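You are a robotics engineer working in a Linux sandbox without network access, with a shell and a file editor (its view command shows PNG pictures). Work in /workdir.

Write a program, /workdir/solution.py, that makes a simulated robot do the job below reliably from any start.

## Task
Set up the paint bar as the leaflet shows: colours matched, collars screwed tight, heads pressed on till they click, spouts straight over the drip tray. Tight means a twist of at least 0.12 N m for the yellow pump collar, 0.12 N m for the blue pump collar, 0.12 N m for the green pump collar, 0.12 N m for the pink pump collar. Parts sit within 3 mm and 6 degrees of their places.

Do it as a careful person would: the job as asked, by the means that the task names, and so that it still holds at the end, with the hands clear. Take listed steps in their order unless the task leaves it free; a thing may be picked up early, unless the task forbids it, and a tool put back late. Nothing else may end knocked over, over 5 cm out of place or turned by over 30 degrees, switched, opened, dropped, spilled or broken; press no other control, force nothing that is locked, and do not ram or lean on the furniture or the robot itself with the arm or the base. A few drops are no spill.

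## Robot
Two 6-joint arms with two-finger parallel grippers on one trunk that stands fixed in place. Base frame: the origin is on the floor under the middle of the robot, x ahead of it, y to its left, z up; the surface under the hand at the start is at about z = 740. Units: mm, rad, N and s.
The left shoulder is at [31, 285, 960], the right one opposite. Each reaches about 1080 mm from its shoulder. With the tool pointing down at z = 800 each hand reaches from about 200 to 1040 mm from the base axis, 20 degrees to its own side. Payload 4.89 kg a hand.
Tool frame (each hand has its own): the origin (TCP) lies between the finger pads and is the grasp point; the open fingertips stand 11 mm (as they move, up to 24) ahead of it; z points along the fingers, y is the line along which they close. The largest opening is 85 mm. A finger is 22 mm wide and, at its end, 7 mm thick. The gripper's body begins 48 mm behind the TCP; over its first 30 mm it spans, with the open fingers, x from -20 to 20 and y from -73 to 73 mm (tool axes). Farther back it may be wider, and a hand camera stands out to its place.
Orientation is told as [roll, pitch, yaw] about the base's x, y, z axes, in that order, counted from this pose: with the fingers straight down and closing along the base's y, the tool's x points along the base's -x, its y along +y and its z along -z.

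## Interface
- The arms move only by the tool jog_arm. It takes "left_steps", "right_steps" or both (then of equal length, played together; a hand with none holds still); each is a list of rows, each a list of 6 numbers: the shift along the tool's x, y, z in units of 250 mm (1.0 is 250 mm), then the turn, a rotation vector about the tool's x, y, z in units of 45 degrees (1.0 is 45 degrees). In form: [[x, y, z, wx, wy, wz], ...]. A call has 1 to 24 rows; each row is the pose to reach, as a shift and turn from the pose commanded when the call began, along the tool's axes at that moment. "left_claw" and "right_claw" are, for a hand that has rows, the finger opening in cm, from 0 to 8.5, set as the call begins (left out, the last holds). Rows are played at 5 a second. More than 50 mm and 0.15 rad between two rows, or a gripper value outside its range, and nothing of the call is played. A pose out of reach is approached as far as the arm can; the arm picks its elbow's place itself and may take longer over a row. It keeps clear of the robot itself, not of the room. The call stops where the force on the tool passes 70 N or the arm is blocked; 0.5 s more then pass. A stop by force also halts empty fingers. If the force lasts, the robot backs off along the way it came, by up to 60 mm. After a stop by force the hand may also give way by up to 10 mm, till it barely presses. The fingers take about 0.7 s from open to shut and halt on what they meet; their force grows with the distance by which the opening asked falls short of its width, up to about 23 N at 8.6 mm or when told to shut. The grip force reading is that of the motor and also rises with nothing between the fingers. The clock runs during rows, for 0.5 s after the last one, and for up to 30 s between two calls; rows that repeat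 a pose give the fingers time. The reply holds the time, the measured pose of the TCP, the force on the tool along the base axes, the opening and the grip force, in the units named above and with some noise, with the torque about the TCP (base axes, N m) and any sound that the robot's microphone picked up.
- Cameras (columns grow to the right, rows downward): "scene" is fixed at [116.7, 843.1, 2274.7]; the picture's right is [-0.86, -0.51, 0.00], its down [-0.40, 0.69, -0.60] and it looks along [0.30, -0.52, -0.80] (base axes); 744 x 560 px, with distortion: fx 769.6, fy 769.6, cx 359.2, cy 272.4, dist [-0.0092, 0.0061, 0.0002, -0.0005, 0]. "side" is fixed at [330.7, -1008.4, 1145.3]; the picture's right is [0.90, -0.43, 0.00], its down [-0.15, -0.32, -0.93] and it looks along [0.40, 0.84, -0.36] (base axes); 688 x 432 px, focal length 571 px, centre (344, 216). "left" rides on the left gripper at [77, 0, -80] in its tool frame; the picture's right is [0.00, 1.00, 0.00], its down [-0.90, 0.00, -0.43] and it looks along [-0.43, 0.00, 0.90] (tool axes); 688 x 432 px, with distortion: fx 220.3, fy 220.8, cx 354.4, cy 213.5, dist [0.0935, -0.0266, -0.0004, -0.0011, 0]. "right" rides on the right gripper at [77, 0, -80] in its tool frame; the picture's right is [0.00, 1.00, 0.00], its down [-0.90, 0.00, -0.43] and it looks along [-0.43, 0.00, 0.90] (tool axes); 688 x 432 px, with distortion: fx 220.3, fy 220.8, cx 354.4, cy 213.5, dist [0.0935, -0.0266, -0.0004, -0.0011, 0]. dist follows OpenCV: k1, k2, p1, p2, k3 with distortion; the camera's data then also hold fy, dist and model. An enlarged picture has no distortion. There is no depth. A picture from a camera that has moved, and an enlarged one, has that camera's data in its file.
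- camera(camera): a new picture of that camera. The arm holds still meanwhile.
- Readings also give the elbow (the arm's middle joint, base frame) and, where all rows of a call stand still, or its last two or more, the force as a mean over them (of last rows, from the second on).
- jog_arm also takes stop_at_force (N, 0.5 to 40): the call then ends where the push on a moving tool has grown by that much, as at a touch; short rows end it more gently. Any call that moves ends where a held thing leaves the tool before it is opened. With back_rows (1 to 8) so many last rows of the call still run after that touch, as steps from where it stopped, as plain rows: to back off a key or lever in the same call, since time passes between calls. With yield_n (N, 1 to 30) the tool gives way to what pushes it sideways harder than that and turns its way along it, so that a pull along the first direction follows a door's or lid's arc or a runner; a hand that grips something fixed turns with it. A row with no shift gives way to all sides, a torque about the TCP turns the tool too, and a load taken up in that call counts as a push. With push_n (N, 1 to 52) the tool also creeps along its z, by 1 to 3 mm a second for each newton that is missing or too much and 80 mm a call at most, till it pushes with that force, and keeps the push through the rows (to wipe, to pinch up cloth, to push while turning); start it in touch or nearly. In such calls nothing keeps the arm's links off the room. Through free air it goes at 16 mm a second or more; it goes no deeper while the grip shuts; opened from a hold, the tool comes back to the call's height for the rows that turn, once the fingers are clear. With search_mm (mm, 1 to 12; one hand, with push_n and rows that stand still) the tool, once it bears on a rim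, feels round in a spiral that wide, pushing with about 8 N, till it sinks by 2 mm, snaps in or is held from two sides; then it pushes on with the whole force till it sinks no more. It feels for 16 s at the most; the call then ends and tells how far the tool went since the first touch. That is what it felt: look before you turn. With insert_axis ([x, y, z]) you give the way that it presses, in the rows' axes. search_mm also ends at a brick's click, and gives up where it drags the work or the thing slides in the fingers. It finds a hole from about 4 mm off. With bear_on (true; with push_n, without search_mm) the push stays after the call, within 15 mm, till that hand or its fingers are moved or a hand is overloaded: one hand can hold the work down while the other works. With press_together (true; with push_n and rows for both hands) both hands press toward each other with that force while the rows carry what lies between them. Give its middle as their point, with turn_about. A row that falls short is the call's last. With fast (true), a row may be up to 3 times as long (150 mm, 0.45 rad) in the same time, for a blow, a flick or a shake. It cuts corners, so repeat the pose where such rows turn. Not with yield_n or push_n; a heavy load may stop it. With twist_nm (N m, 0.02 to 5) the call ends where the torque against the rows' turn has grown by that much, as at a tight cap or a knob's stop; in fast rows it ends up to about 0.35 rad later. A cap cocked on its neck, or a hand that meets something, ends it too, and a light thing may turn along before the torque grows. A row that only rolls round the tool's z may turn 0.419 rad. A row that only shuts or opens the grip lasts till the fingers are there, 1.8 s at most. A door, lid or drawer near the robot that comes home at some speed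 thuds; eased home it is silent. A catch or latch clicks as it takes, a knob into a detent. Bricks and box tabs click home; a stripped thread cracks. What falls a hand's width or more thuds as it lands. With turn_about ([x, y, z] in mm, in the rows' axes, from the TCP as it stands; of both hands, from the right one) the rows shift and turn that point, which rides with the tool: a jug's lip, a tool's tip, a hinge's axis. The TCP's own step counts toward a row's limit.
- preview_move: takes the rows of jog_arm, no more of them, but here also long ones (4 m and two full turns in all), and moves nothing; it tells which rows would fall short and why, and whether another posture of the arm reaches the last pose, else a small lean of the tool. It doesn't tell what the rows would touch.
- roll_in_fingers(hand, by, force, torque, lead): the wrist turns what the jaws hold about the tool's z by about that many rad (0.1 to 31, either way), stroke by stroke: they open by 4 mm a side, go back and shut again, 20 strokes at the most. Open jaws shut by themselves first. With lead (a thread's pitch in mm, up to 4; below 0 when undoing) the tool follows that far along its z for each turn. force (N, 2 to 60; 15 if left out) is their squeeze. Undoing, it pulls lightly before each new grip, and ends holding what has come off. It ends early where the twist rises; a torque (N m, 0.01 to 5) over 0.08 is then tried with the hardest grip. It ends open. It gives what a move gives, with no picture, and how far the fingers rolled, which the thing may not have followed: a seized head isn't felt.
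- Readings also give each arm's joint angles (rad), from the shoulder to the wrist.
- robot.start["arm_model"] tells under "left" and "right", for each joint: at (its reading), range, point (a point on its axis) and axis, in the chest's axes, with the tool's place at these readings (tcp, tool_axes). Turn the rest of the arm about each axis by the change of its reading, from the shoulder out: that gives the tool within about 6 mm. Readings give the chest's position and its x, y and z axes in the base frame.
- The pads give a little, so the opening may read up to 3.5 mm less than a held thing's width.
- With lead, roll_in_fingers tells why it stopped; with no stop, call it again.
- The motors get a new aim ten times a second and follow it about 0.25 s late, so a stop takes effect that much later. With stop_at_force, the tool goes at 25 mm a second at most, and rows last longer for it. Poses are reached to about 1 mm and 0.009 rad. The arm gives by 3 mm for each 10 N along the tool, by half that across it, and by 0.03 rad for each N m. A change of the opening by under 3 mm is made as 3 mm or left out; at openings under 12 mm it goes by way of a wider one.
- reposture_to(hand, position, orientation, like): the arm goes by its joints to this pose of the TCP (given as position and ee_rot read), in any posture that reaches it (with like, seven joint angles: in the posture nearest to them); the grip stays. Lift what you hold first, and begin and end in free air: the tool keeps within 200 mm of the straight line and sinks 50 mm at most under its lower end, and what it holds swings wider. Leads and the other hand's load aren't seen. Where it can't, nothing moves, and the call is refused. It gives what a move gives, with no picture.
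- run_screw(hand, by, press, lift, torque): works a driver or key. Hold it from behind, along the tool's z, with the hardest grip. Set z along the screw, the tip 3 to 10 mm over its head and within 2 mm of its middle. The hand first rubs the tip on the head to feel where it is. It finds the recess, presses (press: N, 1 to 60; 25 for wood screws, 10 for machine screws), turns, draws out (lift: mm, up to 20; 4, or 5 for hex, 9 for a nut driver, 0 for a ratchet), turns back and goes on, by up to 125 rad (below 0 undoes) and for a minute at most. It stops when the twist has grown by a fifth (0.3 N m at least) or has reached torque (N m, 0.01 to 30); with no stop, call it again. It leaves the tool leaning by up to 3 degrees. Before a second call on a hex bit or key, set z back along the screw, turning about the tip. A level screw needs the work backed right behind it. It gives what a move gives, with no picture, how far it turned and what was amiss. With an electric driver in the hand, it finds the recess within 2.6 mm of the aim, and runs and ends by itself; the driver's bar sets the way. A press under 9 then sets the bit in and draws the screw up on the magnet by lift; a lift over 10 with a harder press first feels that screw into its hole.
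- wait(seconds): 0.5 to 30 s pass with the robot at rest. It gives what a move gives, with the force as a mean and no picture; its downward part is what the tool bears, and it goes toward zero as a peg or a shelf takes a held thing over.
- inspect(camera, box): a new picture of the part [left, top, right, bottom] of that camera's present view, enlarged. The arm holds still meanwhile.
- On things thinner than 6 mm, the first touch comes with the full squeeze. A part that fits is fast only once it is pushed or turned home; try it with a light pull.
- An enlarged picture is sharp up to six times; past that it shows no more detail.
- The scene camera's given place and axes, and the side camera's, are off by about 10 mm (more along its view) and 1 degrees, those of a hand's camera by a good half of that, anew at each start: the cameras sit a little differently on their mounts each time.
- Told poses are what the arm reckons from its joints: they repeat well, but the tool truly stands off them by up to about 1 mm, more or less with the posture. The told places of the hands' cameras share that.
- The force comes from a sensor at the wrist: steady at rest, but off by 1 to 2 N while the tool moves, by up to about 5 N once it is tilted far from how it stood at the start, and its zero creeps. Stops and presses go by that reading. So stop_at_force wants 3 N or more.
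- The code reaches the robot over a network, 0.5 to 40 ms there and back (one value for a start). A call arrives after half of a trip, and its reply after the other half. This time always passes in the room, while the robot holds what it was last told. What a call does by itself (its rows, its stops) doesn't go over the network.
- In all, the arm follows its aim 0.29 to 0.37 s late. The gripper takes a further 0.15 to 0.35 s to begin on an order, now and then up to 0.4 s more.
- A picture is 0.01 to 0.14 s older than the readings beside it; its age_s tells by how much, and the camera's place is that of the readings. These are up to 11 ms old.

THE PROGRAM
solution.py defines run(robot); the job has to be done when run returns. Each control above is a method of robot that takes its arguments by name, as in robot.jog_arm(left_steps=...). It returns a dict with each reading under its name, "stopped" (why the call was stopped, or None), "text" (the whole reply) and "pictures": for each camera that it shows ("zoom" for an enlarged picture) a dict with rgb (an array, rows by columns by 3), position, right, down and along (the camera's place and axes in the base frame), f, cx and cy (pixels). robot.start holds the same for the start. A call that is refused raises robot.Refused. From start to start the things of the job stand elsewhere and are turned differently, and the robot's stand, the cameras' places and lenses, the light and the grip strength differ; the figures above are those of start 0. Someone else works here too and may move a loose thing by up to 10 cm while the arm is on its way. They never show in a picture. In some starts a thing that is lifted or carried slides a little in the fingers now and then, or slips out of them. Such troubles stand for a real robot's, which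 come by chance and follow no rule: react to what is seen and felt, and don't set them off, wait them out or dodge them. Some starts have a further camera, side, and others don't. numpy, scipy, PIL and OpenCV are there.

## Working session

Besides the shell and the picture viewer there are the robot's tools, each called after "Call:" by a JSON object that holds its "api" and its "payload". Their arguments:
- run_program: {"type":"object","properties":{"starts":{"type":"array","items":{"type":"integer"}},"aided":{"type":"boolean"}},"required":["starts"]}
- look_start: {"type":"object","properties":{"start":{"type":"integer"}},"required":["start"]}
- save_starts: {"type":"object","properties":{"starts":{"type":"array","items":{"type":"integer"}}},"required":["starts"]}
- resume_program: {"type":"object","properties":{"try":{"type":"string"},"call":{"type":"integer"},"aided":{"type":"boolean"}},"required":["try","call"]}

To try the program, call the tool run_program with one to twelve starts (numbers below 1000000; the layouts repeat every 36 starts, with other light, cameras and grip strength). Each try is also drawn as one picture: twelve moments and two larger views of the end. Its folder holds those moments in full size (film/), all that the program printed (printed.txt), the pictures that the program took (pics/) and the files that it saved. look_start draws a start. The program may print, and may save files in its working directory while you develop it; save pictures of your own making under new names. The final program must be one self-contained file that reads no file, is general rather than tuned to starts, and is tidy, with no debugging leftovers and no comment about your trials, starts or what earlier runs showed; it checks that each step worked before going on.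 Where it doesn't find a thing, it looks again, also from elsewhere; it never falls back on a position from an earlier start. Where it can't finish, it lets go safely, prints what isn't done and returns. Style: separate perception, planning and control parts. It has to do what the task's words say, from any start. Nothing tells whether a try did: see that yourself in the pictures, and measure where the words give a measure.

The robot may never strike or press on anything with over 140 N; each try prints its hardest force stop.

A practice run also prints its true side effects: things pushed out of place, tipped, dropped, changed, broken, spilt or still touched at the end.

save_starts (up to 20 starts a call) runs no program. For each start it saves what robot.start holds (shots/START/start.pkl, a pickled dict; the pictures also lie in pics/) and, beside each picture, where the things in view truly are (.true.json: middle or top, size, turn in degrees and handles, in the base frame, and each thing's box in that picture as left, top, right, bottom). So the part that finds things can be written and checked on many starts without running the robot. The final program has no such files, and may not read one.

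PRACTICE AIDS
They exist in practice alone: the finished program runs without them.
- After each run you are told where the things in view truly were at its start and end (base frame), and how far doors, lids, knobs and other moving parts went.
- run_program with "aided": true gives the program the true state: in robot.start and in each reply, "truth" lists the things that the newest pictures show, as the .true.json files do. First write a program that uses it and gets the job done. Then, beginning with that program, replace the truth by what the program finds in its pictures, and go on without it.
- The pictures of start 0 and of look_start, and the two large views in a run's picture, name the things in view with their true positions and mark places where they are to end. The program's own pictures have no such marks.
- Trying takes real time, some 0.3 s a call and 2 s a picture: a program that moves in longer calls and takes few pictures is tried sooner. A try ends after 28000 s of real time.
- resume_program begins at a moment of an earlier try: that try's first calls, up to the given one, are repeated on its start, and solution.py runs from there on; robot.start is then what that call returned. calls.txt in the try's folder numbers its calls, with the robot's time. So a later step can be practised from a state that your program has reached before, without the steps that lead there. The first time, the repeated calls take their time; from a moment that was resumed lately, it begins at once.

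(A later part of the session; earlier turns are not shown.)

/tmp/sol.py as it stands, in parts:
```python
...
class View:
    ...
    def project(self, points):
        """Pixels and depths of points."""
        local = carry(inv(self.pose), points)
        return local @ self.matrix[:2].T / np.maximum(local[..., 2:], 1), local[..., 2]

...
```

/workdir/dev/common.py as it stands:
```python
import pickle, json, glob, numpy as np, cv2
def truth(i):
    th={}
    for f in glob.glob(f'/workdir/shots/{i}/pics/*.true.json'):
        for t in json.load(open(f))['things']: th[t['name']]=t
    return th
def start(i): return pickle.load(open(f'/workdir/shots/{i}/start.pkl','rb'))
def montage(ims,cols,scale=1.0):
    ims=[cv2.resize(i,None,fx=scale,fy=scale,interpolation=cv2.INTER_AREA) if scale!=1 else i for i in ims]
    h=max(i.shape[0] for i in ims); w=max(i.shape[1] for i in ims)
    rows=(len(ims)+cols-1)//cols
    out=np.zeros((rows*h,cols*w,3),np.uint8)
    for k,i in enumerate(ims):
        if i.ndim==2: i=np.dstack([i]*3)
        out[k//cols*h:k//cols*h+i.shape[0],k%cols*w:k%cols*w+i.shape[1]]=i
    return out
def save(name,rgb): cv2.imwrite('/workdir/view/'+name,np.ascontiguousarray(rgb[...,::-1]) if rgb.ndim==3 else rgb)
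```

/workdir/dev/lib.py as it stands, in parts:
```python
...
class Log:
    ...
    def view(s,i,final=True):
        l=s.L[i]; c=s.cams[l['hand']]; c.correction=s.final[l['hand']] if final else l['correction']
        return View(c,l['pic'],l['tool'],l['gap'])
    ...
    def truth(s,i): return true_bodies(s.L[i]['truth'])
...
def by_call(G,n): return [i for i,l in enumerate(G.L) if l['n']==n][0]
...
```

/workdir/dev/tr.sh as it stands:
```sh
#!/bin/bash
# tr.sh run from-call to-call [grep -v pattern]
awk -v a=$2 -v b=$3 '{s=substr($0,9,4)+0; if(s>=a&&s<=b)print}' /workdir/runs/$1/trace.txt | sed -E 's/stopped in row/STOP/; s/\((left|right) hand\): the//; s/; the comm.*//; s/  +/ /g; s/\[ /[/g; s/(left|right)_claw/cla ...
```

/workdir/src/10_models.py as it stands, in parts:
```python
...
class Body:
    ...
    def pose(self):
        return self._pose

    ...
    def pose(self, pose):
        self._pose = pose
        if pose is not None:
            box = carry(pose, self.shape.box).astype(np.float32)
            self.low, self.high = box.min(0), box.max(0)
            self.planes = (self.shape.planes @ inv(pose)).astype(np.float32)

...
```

Call:
{"api": "run_program", "payload": {"starts": [4,31,25], "aided": true}}

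```text
start 4: the program ran to its end; ended at 837 s after 442 calls; force stops 0; side effects: none; picture: runs/013_start4/film.png
truly, at the start (base frame, mm): drip tray middle [802.0, 278.0, 750.0], turned -3.0 degrees; square yellow bottle middle [828.0, 451.0, 789.0], turned -105.0 degrees; square blue bottle middle [785.0, 368.0, 789.0], turned 179.0 degrees; square green bottle middle [611.0, 389.0, 789.0], turned 58.0 degrees; square pink bottle middle [919.0, 391.0, 789.0], turned 102.0 degrees; yellow pump collar middle [1015.0, -449.0, 756.0], turned 150.0 degrees; yellow pump head middle [725.0, -268.0, 750.0], turned 130.0 degrees; blue pump collar middle [903.0, -236.0, 764.0], turned 100.0 degrees; blue pump head middle [746.0, -399.0, 750.0], turned 134.0 degrees; green pump collar middle [884.0, -418.0, 756.0], turned -12.0 degrees; green pump head middle [961.0, -20.0, 750.0], turned -130.0 degrees; pink pump collar middle [890.0, -340.0, 756.0], turned -139.0 degrees; pink pump head middle [972.0, -142.0, 750.0], turned -85.0 degrees; paint bar stand middle [809.0, 60.0, 758.0], turned -90.0 degrees
truly, at the end (base frame, mm): drip tray middle [773.0, 59.0, 759.0], turned -90.0 degrees; square yellow bottle middle [841.0, 177.0, 797.0], turned -91.0 degrees; square blue bottle middle [841.0, 99.0, 797.0], turned 180.0 degrees; square green bottle middle [841.0, 21.0, 797.0], turned 0.0 degrees; square pink bottle middle [841.0, -57.0, 797.0], turned 89.0 degrees; yellow pump collar middle [841.0, 177.0, 818.0], turned -55.0 degrees; yellow pump head middle [817.0, 177.0, 872.0], turned -90.0 degrees; blue pump collar middle [841.0, 99.0, 818.0], turned -78.0 degrees; blue pump head middle [817.0, 99.0, 873.0], turned -90.0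 degrees; green pump collar middle [841.0, 21.0, 818.0], turned -113.0 degrees; green pump head middle [818.0, 21.0, 872.0], turned -90.0 degrees; pink pump collar middle [841.0, -57.0, 818.0], turned -84.0 degrees; pink pump head middle [817.0, -57.0, 872.0], turned -90.0 degrees
[634s #330] the tray did not come along
[698s #369] the left hand fell short
[755s #396] something has moved at the yellow head
[780s #411] the right hand fell short
[822s #433] the right hand fell short
[838s #442] The paint bar is set up.
wall 673 cpu 48 views 79

start 31: the program ran to its end; ended at 965 s after 511 calls; force stops 0; side effects: none; picture: runs/013_start31/film.png
truly, at the start (base frame, mm): drip tray middle [948.0, 247.0, 750.0], turned -9.0 degrees; square yellow bottle middle [674.0, 161.0, 789.0], turned -29.0 degrees; square blue bottle middle [790.0, 433.0, 789.0], turned 121.0 degrees; square green bottle middle [724.0, 278.0, 789.0], turned 30.0 degrees; square pink bottle middle [951.0, 373.0, 789.0], turned -103.0 degrees; yellow pump collar middle [724.0, -452.0, 756.0], turned 56.0 degrees; yellow pump head middle [732.0, -337.0, 750.0], turned 129.0 degrees; blue pump collar middle [913.0, -258.0, 803.0], turned 88.0 degrees; blue pump head middle [863.0, -540.0, 750.0], turned -179.0 degrees; green pump collar middle [737.0, -232.0, 756.0], turned 4.0 degrees; green pump head middle [704.0, -118.0, 750.0], turned -44.0 degrees; pink pump collar middle [930.0, -583.0, 756.0], turned 102.0 degrees; pink pump head middle [1023.0, -374.0, 750.0], turned 3.0 degrees; pump holder middle [949.0, -375.0, 780.0], turned -90.0 degrees
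truly, at the end (base frame, mm): drip tray middle [822.0, -40.0, 759.0], turned 90.0 degrees; square yellow bottle middle [891.0, 77.0, 797.0], turned -1.0 degrees; square blue bottle middle [891.0, -1.0, 797.0], turned 89.0 degrees; square green bottle middle [891.0, -79.0, 797.0], turned 0.0 degrees; square pink bottle middle [891.0, -157.0, 797.0], turned -91.0 degrees; yellow pump collar middle [891.0, 77.0, 818.0], turned -89.0 degrees; yellow pump head middle [867.0, 77.0, 872.0], turned -90.0 degrees; blue pump collar middle [891.0, -1.0, 817.0], turned -62.0 degrees; blue pump head middle [867.0, -1.0, 872.0], turned -90.0 degrees; green pump collar middle [891.0, -79.0, 818.0], turned -84.0 degrees; green pump head middle [868.0, -79.0, 872.0], turned -90.0 degrees; pink pump collar middle [891.0, -157.0, 818.0], turned -56.0 degrees; pink pump head middle [1023.0, -374.0, 750.0], turned 3.0 degrees
[116s #60] the left hand was stopped on its way: stopped in row 8 (left hand): the held thing left the tool; the commanded pose is now the measured one
[786s #409] the tray did not come along
[812s #425] the left hand was stopped on its way: stopped in row 6 (left hand): the held thing left the tool; the commanded pose is now the measured one
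[938s #497] the right hand fell short
[965s #511] Not done: pink head
wall 774 cpu 40 views 78

start 25: the program ran to its end; ended at 1011 s after 484 calls; force stops 0; side effects: none; picture: runs/013_start25/film.png
truly, at the start (base frame, mm): drip tray middle [790.0, 327.0, 750.0], turned 1.0 degrees; square yellow bottle middle [951.0, 455.0, 789.0], turned -75.0 degrees; square blue bottle middle [784.0, 433.0, 789.0], turned 136.0 degrees; square green bottle middle [779.0, 599.0, 789.0], turned 124.0 degrees; square pink bottle middle [928.0, 125.0, 789.0], turned -35.0 degrees; yellow pump collar middle [745.0, -462.0, 756.0], turned -102.0 degrees; yellow pump head middle [576.0, -38.0, 750.0], turned 40.0 degrees; blue pump collar middle [997.0, -265.0, 756.0], turned -137.0 degrees; blue pump head middle [691.0, -390.0, 750.0], turned -150.0 degrees; green pump collar middle [677.0, -237.0, 756.0], turned -1.0 degrees; green pump head middle [673.0, 86.0, 750.0], turned 175.0 degrees; pink pump collar middle [680.0, -25.0, 756.0], turned 122.0 degrees; pink pump head middle [797.0, -337.0, 750.0], turned -36.0 degrees; paint bar stand middle [809.0, 110.0, 758.0], turned -90.0 degrees
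truly, at the end (base frame, mm): drip tray middle [773.0, 109.0, 759.0], turned 90.0 degrees; square yellow bottle middle [841.0, 227.0, 797.0], turned -89.0 degrees; square blue bottle middle [842.0, 149.0, 797.0], turned 0.0 degrees; square green bottle middle [841.0, 71.0, 797.0], turned 90.0 degrees; square pink bottle middle [841.0, -7.0, 797.0], turned 0.0 degrees; yellow pump collar middle [841.0, 227.0, 818.0], turned -25.0 degrees; yellow pump head middle [550.0, 136.0, 750.0], turned 17.0 degrees; blue pump collar middle [842.0, 149.0, 818.0], turned -22.0 degrees; blue pump head middle [818.0, 149.0, 873.0], turned -90.0 degrees; green pump collar middle [841.0, 71.0, 818.0], turned -83.0 degrees; green pump head middle [620.0, -1.0, 750.0], turned 60.0 degrees; pink pump collar middle [841.0, -7.0, 818.0], turned -26.0 degrees; pink pump head middle [818.0, -7.0, 872.0], turned -89.0 degrees
[88s #45] the blue bottle did not come along
[109s #58] the left hand was stopped on its way: stopped in row 5 (left hand): the held thing left the tool; the commanded pose is now the measured one
[675s #344] the left hand was stopped on its way: stopped in row 9 (left hand): the held thing left the tool; the commanded pose is now the measured one
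[701s #358] the left hand was stopped on its way: stopped in row 6 (left hand): the held thing left the tool; the commanded pose is now the measured one
[800s #390] the green head does not go in
[900s #426] the green head does not go in
[919s #439] something has moved at the green head
[983s #470] the right hand fell short
[1011s #484] Not done: yellow head, green head
wall 846 cpu 46 views 89
```

```bash
cd /workdir && dev/tr.sh 013_start4 327 333 'view'; for n in 369 411 433; do dev/tr.sh 013_start4 $((n-2)) $n 'view|recover|put_aside|withdraw'; echo; done; dev/tr.sh 013_start31 495 497 'view|recover|put_aside|withdraw';  dev/tr.sh 013_start25 468 470 'view|recover|put_aside|withdraw'
```

```text
 628.7 #327 > l 1 [802.7, 299.7, 813.0] [0.1 0. -2.7] F [0.2, 0.9, -0.1] Tz 0.03 gap 24.4 
 630.9 #328 > l 8 {saf: 6} [803.3, 299.6, 772.9] [0.1 0. -2.7] F [0.4, 1.1, -0.3] Tz 0.04 gap 24.4 
 632.3 #329 > l 1 {claw: 0.0} [803.3, 299.6, 772.9] [0.1 0. -2.7] F [0.2, 1.2, -0.5] Tz 0.04 gap 2.9 
 633.9 #330 > l 5 [802.8, 299.4, 821.9] [0.1 0. -2.7] F [-0.2, 1.0, -0.6] Tz 0.03 gap 0.0 STOP 5 held thing left the tool
 633.9 #330 PRINT the tray did not come along
 633.9 #330 recover tray
 633.9 #330 withdraw
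 635.1 #331 > l 1 {claw: 2.5} [802.9, 299.4, 822.0] [0.1 0. -2.7] F [-0.1, 0.8, -0.8] Tz 0.02 gap 24.9 
 636.4 #332 > l 3 [802.9, 299.4, 882.0] [0.1 0. -2.7] F [0.0, 0.7, -0.5] Tz 0.03 gap 24.9 
 636.4 #332 look_for tray
 637.8 #333 > l 4 {claw: 8.5} [768.2, 277.4, 979.6] [0.1 -14.9 -0.2] F [0.3, 1.2, -0.2] Tz -0.03 gap 85.3 
 695.2 #367 > l 13 {saf: 17} [841.7, 20.1, 885.9] [0.6 -0.1 -0.8] F [-2.1, 2.2, 16.0] Tz 0.03 gap 24.1 heard: snap
 695.2 #367 let_go
 696.9 #368 > l 1 {claw: 3.6} [842.1, 20.1, 885.2] [0.7 -0.1 -0.8] F [-0.1, 0.7, -0.7] Tz 0.03 gap 36.0 
 698.1 #369 > l 3 [841.2, 19.3, 935.5] [0.8 0.2 -0.8] F [0.2, 0.9, -0.6] Tz 0.02 gap 36.0 
 698.1 #369 PRINT the left hand fell short

 776.8 #409 > r 13 {saf: 17} [832.9, 173.8, 890.2] [0.2 -30.1 19.7] F [-0.9, -2.0, 16.8] Tz 0.07 gap 24.1 heard: snap
 776.8 #409 let_go
 778.4 #410 > r 1 {claw: 3.6} [832.8, 173.7, 889.4] [0.2 -30.1 19.7] F [0.1, -0.4, 0.9] Tz 0.08 gap 36.0 
 779.7 #411 > r 3 [804.8, 163.6, 931.6] [0.3 -29.5 19.7] F [1.3, 0.1, 1.1] Tz 0.05 gap 36.0 
 779.7 #411 PRINT the right hand fell short

 818.7 #431 > r 12 {saf: 17} [835.6, -59.2, 888.9] [-0.4 -15.3 21.3] F [-0.2, -2.3, 16.3] Tz 0.03 gap 24.1 heard: snap
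 818.7 #431 let_go
 820.4 #432 > r 1 {claw: 3.6} [835.7, -59.2, 888.0] [-0.4 -15.3 21.3] F [0.4, -0.3, 0.6] Tz 0.06 gap 35.7 
 821.6 #433 > r 3 [820.6, -64.6, 936.7] [-0.4 -14.6 21.3] F [0.3, 0.2, 0.1] Tz 0.03 gap 35.7 
 821.6 #433 PRINT the right hand fell short

 935.6 #495 > r 11 {saf: 17} [881.8, 77.2, 890.2] [0.3 -32. -0.1] F [-1.1, -1.5, 18.4] Tz 0.01 gap 24.1 heard: snap
 935.6 #495 let_go
 937.2 #496 > r 1 {claw: 3.6} [882.1, 77.4, 889.7] [0.3 -32. -0.1] F [-0.8, -0.8, 3.2] Tz 0.05 gap 35.6 
 938.5 #497 > r 3 [849.9, 76.8, 931.1] [0.1 -31.6 0. ] F [-0.5, -0.2, 2.7] Tz 0.01 gap 35.6 
 938.5 #497 PRINT the right hand fell short
 979.9 #468 > r 13 {saf: 17} [834.0, 149.6, 889.8] [-0.4 -28.8 1. ] F [-2.2, -1.7, 16.1] Tz -0.05 gap 24.1 heard: snap
 979.9 #468 let_go
 981.6 #469 > r 1 {claw: 3.6} [834.2, 149.5, 889.2] [-0.4 -28.8 1.1] F [0.5, 0.7, 0.2] Tz -0.03 gap 36.0 
 983.0 #470 > r 3 [806.9, 149.3, 930.2] [-0.2 -27.8 1. ] F [0.8, 0.9, -0.5] Tz -0.07 gap 36.0 
 983.0 #470 PRINT the right hand fell short
```

```bash
cd /workdir && dev/tr.sh 013_start25 340 392 'view|line_up|confirm stand|pick '
```

```text
 666.2 #340 > l 1 [671.6, 62.9, 807.0] [-0.2 -0.1 -94.3] F [0.0, -0.1, 0.4] Tz 0.02 gap 42.5 
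 668.7 #341 > l 9 {saf: 6} [671.9, 63.1, 766.3] [-0.2 -0.1 -94.3] F [0.6, 0.3, 0.2] Tz 0.02 gap 42.5 
 670.7 #342 > l 1 {claw: 0.0} [671.9, 63.2, 766.1] [-0.2 -0.1 -94.3] F [0.6, 0.4, 0.1] Tz 0.03 gap 24.1 
 672.5 #343 > l 5 [671.7, 63.2, 814.9] [-0.2 -0.1 -94.3] F [0.0, 0.5, -1.3] Tz 0.0 gap 24.1 
 674.9 #344 > l 18 [735.6, 65.8, 903.5] [-0.2 0. -58.7] F [0.4, 0.4, -0.1] Tz 0.01 gap 0.0 STOP 9 held thing left the tool
 674.9 #344 PRINT the left hand was stopped on its way: STOP 9 held thing left the tool
 674.9 #344 recover green head
 674.9 #344 withdraw
 676.4 #345 > l 1 {claw: 2.5} [735.7, 65.8, 903.4] [-0.2 0. -58.7] F [0.0, 0.3, 0.1] Tz 0.01 gap 24.8 
 677.8 #346 > l 3 [736.1, 65.7, 963.3] [-0.1 0. -58.7] F [0.3, 0.9, -0.3] Tz -0.01 gap 24.8 
 677.8 #346 look_for green head
 680.3 #347 > l 9 {claw: 8.5} [702.3, 65.3, 979.8] [0. -15. 0.1] F [0.5, 0.4, -0.6] Tz -0.02 gap 85.3 
 683.8 #349 > l 13 {claw: 8.5} [729.7, 98.8, 979.7] [-0.1 -15.1 -80. ] F [0.7, 0.8, -0.4] Tz -0.02 gap 85.3 
 683.8 #350 locate green head True q=0.71 [656.5 113.6 739.9]/[0. 0. -7.] est-true [-0.2 -0.3 0.1] true [680.0, 111.0, 750.0] yaw -95.0 tilt 180
 683.8 #350 seating green head False [189.3 -122. 0. 173. ]
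 683.8 #350 seat yellow head <left w24/42 c1.2 place-lean 0 exit [0. 0. 49.] goal [841.3 227.2 861.6]>
 689.5 #351 > l 20 {claw: 4.2} [620.2, 22.1, 879.8] [-3.6 3.8 56.7] F [0.5, 0.4, 0.0] Tz 0.01 gap 42.5 
 692.4 #352 > l 11 {claw: 4.2} [560.7, -20.2, 826.6] [0. -0.2 129.7] F [0.6, 0.9, -0.6] Tz 0.02 gap 42.5 
 692.4 #353 confirm yellow head 0.86 q=0.86 [561.9 -20.2 740. ]/[-0. 0. -50.] est-true [1. -0.2 0.2] true [576.0, -38.0, 750.0] yaw 40.0 tilt 0
 693.4 #354 > l 1 [562.2, -19.8, 806.7] [0. -0.1 130.1] F [0.7, 0.2, -0.2] Tz 0.02 gap 42.5 
 696.0 #355 > l 9 {saf: 6} [562.6, -20.0, 766.7] [0. -0.1 130.1] F [-0.1, 0.5, -0.1] Tz 0.01 gap 42.2 
 697.5 #356 > l 1 {claw: 0.0} [562.6, -20.0, 766.6] [0. -0.1 130.1] F [-0.1, 0.3, -0.1] Tz -0.01 gap 24.1 
 699.2 #357 > l 5 [562.2, -20.0, 815.8] [0. -0.1 130.1] F [0.1, 0.5, -1.4] Tz -0.01 gap 24.1 
 701.0 #358 > l 20 [589.1, 3.6, 894.2] [-0.1 0.3 118. ] F [-0.3, 0.4, -0.7] Tz 0.0 gap 0.0 STOP 6 held thing left the tool
 701.0 #358 PRINT the left hand was stopped on its way: STOP 6 held thing left the tool
 701.0 #358 recover yellow head
 701.0 #358 withdraw
 702.5 #359 > l 1 {claw: 2.5} [589.3, 3.7, 894.1] [-0.1 0.3 118. ] F [-0.2, 0.4, -0.7] Tz 0.0 gap 24.8 
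 703.9 #360 > l 3 [589.2, 3.8, 954.1] [-0.1 0.3 118. ] F [1.1, 0.2, -0.7] Tz -0.01 gap 24.8 
 703.9 #360 look_for yellow head
 708.2 #361 > l 18 {claw: 8.5} [555.9, 3.2, 979.7] [-0.2 -14.8 0. ] F [0.0, 0.5, -0.8] Tz -0.03 gap 85.3 
 711.7 #363 > l 13 {claw: 8.5} [583.1, 36.5, 979.3] [0.2 -15.1 -80.1] F [-0.4, 0.2, 0.0] Tz 0.01 gap 85.3 
 711.7 #364 locate yellow head True q=0.76 [557.2 113.3 760.4]/[-107.4 -143.5 3. ] est-true [0.3 -0.3 -0. ] true [550.0, 136.0, 750.0] yaw 17.0 tilt 180
 711.7 #364 seating yellow head False [305.8 -101.6 177.9 1.1]
 711.7 #364 seat green head <left w24/42 c2.4 place-lean 0 exit [0. 0. 49.] goal [841.2 71.2 861.7]>
 715.8 #365 > l 13 {claw: 4.2} [656.6, 114.0, 827.2] [0. 0.1 -164.9] F [0.6, 0.5, -0.5] Tz 0.0 gap 42.5 
 715.8 #366 confirm green head 0.73 q=0.73 [657.1 113.5 739.9]/[0. 0. -4.6] est-true [0.5 0.7 0.1] true [680.0, 111.0, 750.0] yaw -95.0 tilt 180
 716.8 #367 > l 1 [656.2, 114.0, 806.7] [0. 0. -162.7] F [0.5, -0.1, -0.4] Tz 0.02 gap 42.5 
 719.4 #368 > l 9 {saf: 6} [657.0, 114.0, 766.7] [0.1 0.1 -162.7] F [0.1, 0.4, -0.4] Tz 0.02 gap 42.5 
 721.4 #369 > l 1 {claw: 0.0} [657.0, 114.0, 766.7] [0.1 0.1 -162.7] F [0.3, 0.1, -0.3] Tz 0.02 gap 23.5 
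 723.1 #370 > l 5 [657.3, 113.7, 815.7] [0.1 0.1 -162.7] F [0.3, 0.4, -0.9] Tz -0.01 gap 23.5 
 727.8 #371 > l 20 [784.4, 84.5, 912.8] [-0.1 0.3 -35.5] F [0.1, 0.4, -0.8] Tz 0.02 gap 23.5 
 730.2 #372 > l 8 [841.2, 71.0, 923.6] [0.1 0.3 21.9] F [-0.1, 0.3, -0.6] Tz 0.02 gap 23.5 
 730.2 #372 insert green head
 730.2 #373 in_hand green head q=0.70 [2. 0.3 -3.4]/[0.4 -2.3 -1.9] d [0.9 0.2 -3.4] est-true [-1.6 0. 2.6] true [818.0, 70.0, 907.0] yaw 92.0 tilt 179
 730.2 #373 confirm green pump 0.75 q=0.75 [841.4 70.8 843.3]/[-0. 0.2 0. ] est-true [0.3 -0.2 0.3] true [841.0, 71.0, 818.0] yaw -84.0 tilt 0
 732.3 #374 > l 1 [843.5, 71.1, 923.5] [0.6 2.4 20.3] F [0.9, 0.5, -0.5] Tz 0.01 gap 23.5 
 734.1 #375 > l 5 {saf: 6} [843.5, 71.1, 899.3] [0.6 2.4 20.2] F [0.1, 0.4, 0.1] Tz 0.02 gap 23.5 
 735.3 #376 > l 7 {saf: 4.5} [843.6, 71.1, 898.9] [0.6 2.4 20.2] F [0.1, 0.1, 0.8] Tz 0.03 gap 23.5 STOP 3 force
 752.6 #377 > l 3 {push_n: 9, search_mm: 3} [843.3, 69.1, 899.5] [0.4 2.2 19.4] F [2.2, 2.0, 6.3] Tz 0.02 gap 23.5 the left tool went since the first touch: [-0.5, -2.0, 0.3]
 753.5 #378 > l 1 [842.6, 69.1, 916.1] [0.4 2.7 20.4] F [0.0, 0.6, -0.7] Tz -0.01 gap 23.5 
 753.5 #379 in_hand green head q=0.68 [0.8 -0.2 -0.8]/[0. 0.5 -1.3] d [1. -0.3 -0.8] est-true [-2.4 -1.4 3.2] true [819.0, 69.0, 901.0] yaw 91.0 tilt 178
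 753.5 #379 confirm green pump 0.62 q=0.62 [840.9 70.4 843.5]/[0.1 0.1 0.2] est-true [-0.2 -0.6 0.5] true [841.0, 71.0, 818.0] yaw -83.0 tilt 0
 755.7 #380 > l 1 [842.9, 70.8, 916.4] [0.4 1.9 18.9] F [0.4, -0.2, -0.6] Tz 0.0 gap 23.5 
 757.2 #381 > l 4 {saf: 6} [843.5, 71.0, 898.9] [0.4 1.9 18.9] F [0.0, 0.7, -0.3] Tz 0.03 gap 23.5 
 758.4 #382 > l 7 {saf: 4.5} [843.4, 70.8, 898.9] [0.4 1.9 18.9] F [-0.2, 0.7, 0.3] Tz 0.01 gap 23.5 STOP 3 force
 775.7 #383 > l 3 {push_n: 9, search_mm: 3} [841.4, 70.2, 899.2] [0.2 1.6 18.6] F [2.9, 1.2, 6.5] Tz 0.02 gap 23.5 the left tool went since the first touch: [-2.1, -0.6, 0.3]
 776.8 #384 > l 1 [839.6, 70.2, 915.2] [0.3 2. 19. ] F [0.7, 0.3, -1.1] Tz 0.0 gap 23.5 
 776.8 #385 in_hand green head q=0.66 [-0.2 0.1 0.3]/[-0. 0.6 -0.3] d [0. 0.1 0.3] est-true [-2.3 -0.7 3. ] true [816.0, 70.0, 900.0] yaw 90.0 tilt 179
 776.8 #385 confirm green pump 0.62 q=0.62 [841.4 70.3 843.2]/[0.2 0.3 0.2] est-true [0.3 -0.6 0.2] true [841.0, 71.0, 818.0] yaw -83.0 tilt 0
 779.0 #386 > l 1 [843.8, 70.6, 916.2] [0.3 1.5 18.5] F [0.0, -0.1, -0.2] Tz 0.0 gap 23.5 
 780.5 #387 > l 4 {saf: 6} [844.0, 70.6, 899.4] [0.8 1.5 18.5] F [0.6, 0.3, -0.3] Tz 0.04 gap 23.5 
 781.7 #388 > l 7 {saf: 4.5} [844.1, 70.6, 899.1] [0.8 1.5 18.5] F [0.3, 0.2, 0.3] Tz 0.01 gap 23.5 STOP 3 force
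 799.0 #389 > l 3 {push_n: 9, search_mm: 3} [843.5, 72.7, 899.0] [0.4 1.3 18.1] F [0.8, -2.1, 8.1] Tz 0.02 gap 23.5 the left tool went since the first touch: [-0.5, 2.3, 0.3]
 799.9 #390 > l 1 [842.9, 74.0, 915.2] [0.7 1.4 18.6] F [1.1, 0.9, -0.2] Tz 0.01 gap 23.5 
 799.9 #390 PRINT the green head does not go in
 799.9 #390 recover green head
 799.9 #390 put_aside
 800.9 #391 > l 1 [843.4, 73.8, 921.1] [0.7 1.3 18.6] F [0.7, 0.8, -0.8] Tz 0.0 gap 23.5 
 800.9 #391 lay_down [630.5 -20.1 740. ]/[0. 0. 120.]
 804.2 #392 > l 13 [632.5, -21.4, 812.9] [0.4 1.4 -41.4] F [0.5, 0.9, -0.8] Tz 0.01 gap 23.5 
```

```bash
cd /workdir && cat dev/pl1.py; cat > /tmp/a.py <<'E'
exec(open('/workdir/dev/lib.py').read())
G=Log('013_start25')
ims=[]
for n in (348,350,366,373):
    v=G.view(by_call(G,n)); T=G.truth(by_call(G,n))['green head']
    p=v.project(T.pose[None,:3,3])[0][0].astype(int); r=60 if n!=373 else 210
    im=cv2.copyMakeBorder(v.rgb,300,300,300,300,0)[p[1]+300-r:p[1]+300+r,p[0]+300-r:p[0]+300+r]
    ims.append(cv2.resize(im,(420,420),interpolation=cv2.INTER_CUBIC))
save('x.png',montage(ims,4))
E
python /tmp/a.py
```

```text
exec(open('/workdir/dev/lib.py').read())
def target(b,B):
    S=B['stand']; 
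    if b.kind=='bottle': return Target(S.pose@shift(POCKET_X,POCKET_YS[3-COLOURS.index(b.colour)],8)@SYMMETRIES['bottle'],60,(S,),True)
    if b.kind=='pump': return Target(frame(B[b.colour+' bottle'].pose[:3,3])@shift(z=THREAD_START)@SYMMETRIES['pump'],100,(S,B[b.colour+' bottle']),True)
    if b.kind=='head': return Target((frame(B[b.colour+' pump'].pose[:3,3])@shift(z=HEAD_SEAT)@turn('z',180))[None],40,(B[b.colour+' pump'],),True)
    return Target(S.pose@shift(RECESS_X,0,8)@SYMMETRIES['tray'],40,(S,),True)
def desc(p,b):
    pk=b.pose@p.grasp.tool; pl=p.goal@p.grasp.tool
    return f"{p.arm.name[0]} w{p.grasp.width:.0f}/{p.grasp.opening:.0f} {angle_between(pk[:3,2],-UP):.0f}>{angle_between(pl[:3,2],-UP):.0f} c{p.cost:.0f}"
for i in map(int,sys.argv[1:]) if sys.argv[1:] else range(36):
    B=true_scene(i); s=start(i); arms=[Arm(h,s) for h in('left','right')]; t0=time.time(); out=[]; active=None
    if len(B)<17: out.append(f'({len(B)} bodies)')
    for b in B.values():
        if b.kind=='pump': level_pump(b)
    for kind in('bottle','pump','tray','head'):
        todo=[b for b in B.values() if b.kind==kind]
        for _ in range(8):
            if not todo: break
            sc=list(B.values())
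            plans=[(plan_transfer(b,target(b,B),arms,sc,active),b) for b in todo]; plans=[(p,b) for p,b in plans if p]
            relay=False
            if not plans:
                plans=[(plan_relay(b,target(b,B),arms,sc,active),b) for b in todo]; plans=[(p,b) for p,b in plans if p]; relay=True
            if not plans: out.append('FAIL '+','.join(b.name for b in todo)); 
            if not plans:
                for b in todo: b.pose=target(b,B).poses[0]
                break
            p,b=min(plans,key=lambda e:e[0].cost); active=p.arm
            w=in_the_way(b,target(b,B),sc)
            if w: out.append(f'WAY {b.name}:{[x.name for x in w]}')
            if relay or p.cost>11: out.append(('relay ' if relay else '')+b.name+' '+desc(p,b))
            pk=b.pose@p.grasp.tool
            try: plan_route(p.arm,p.exit[-1]@pk,shift(z=40 if relay else target(b,B).rise)@p.goal@p.grasp.tool,p.grasp.width,[o for o in sc if o is not b],(b.shape,inv(p.grasp.tool)))
            except Trouble: out.append('NOROUTE '+b.name)
            b.pose=p.goal
            if kind=='pump' and relay: level_pump(b)
            if not relay:
                todo.remove(b)
                if kind=='pump':
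                    st=plan_stroke(b,arms,sc,active)
                    if not st: out.append('NOSTROKE '+b.name)
                    else:
                        active=st.arm
                        if st.span<300: out.append(f'stroke {b.colour} {st.span} lean {angle_between(st.grip[:3,2],-UP):.0f}')
                    b.pose=shift(z=-7)@b.pose
    print(i,f'{time.time()-t0:.0f}s','; '.join(out),flush=True)
```

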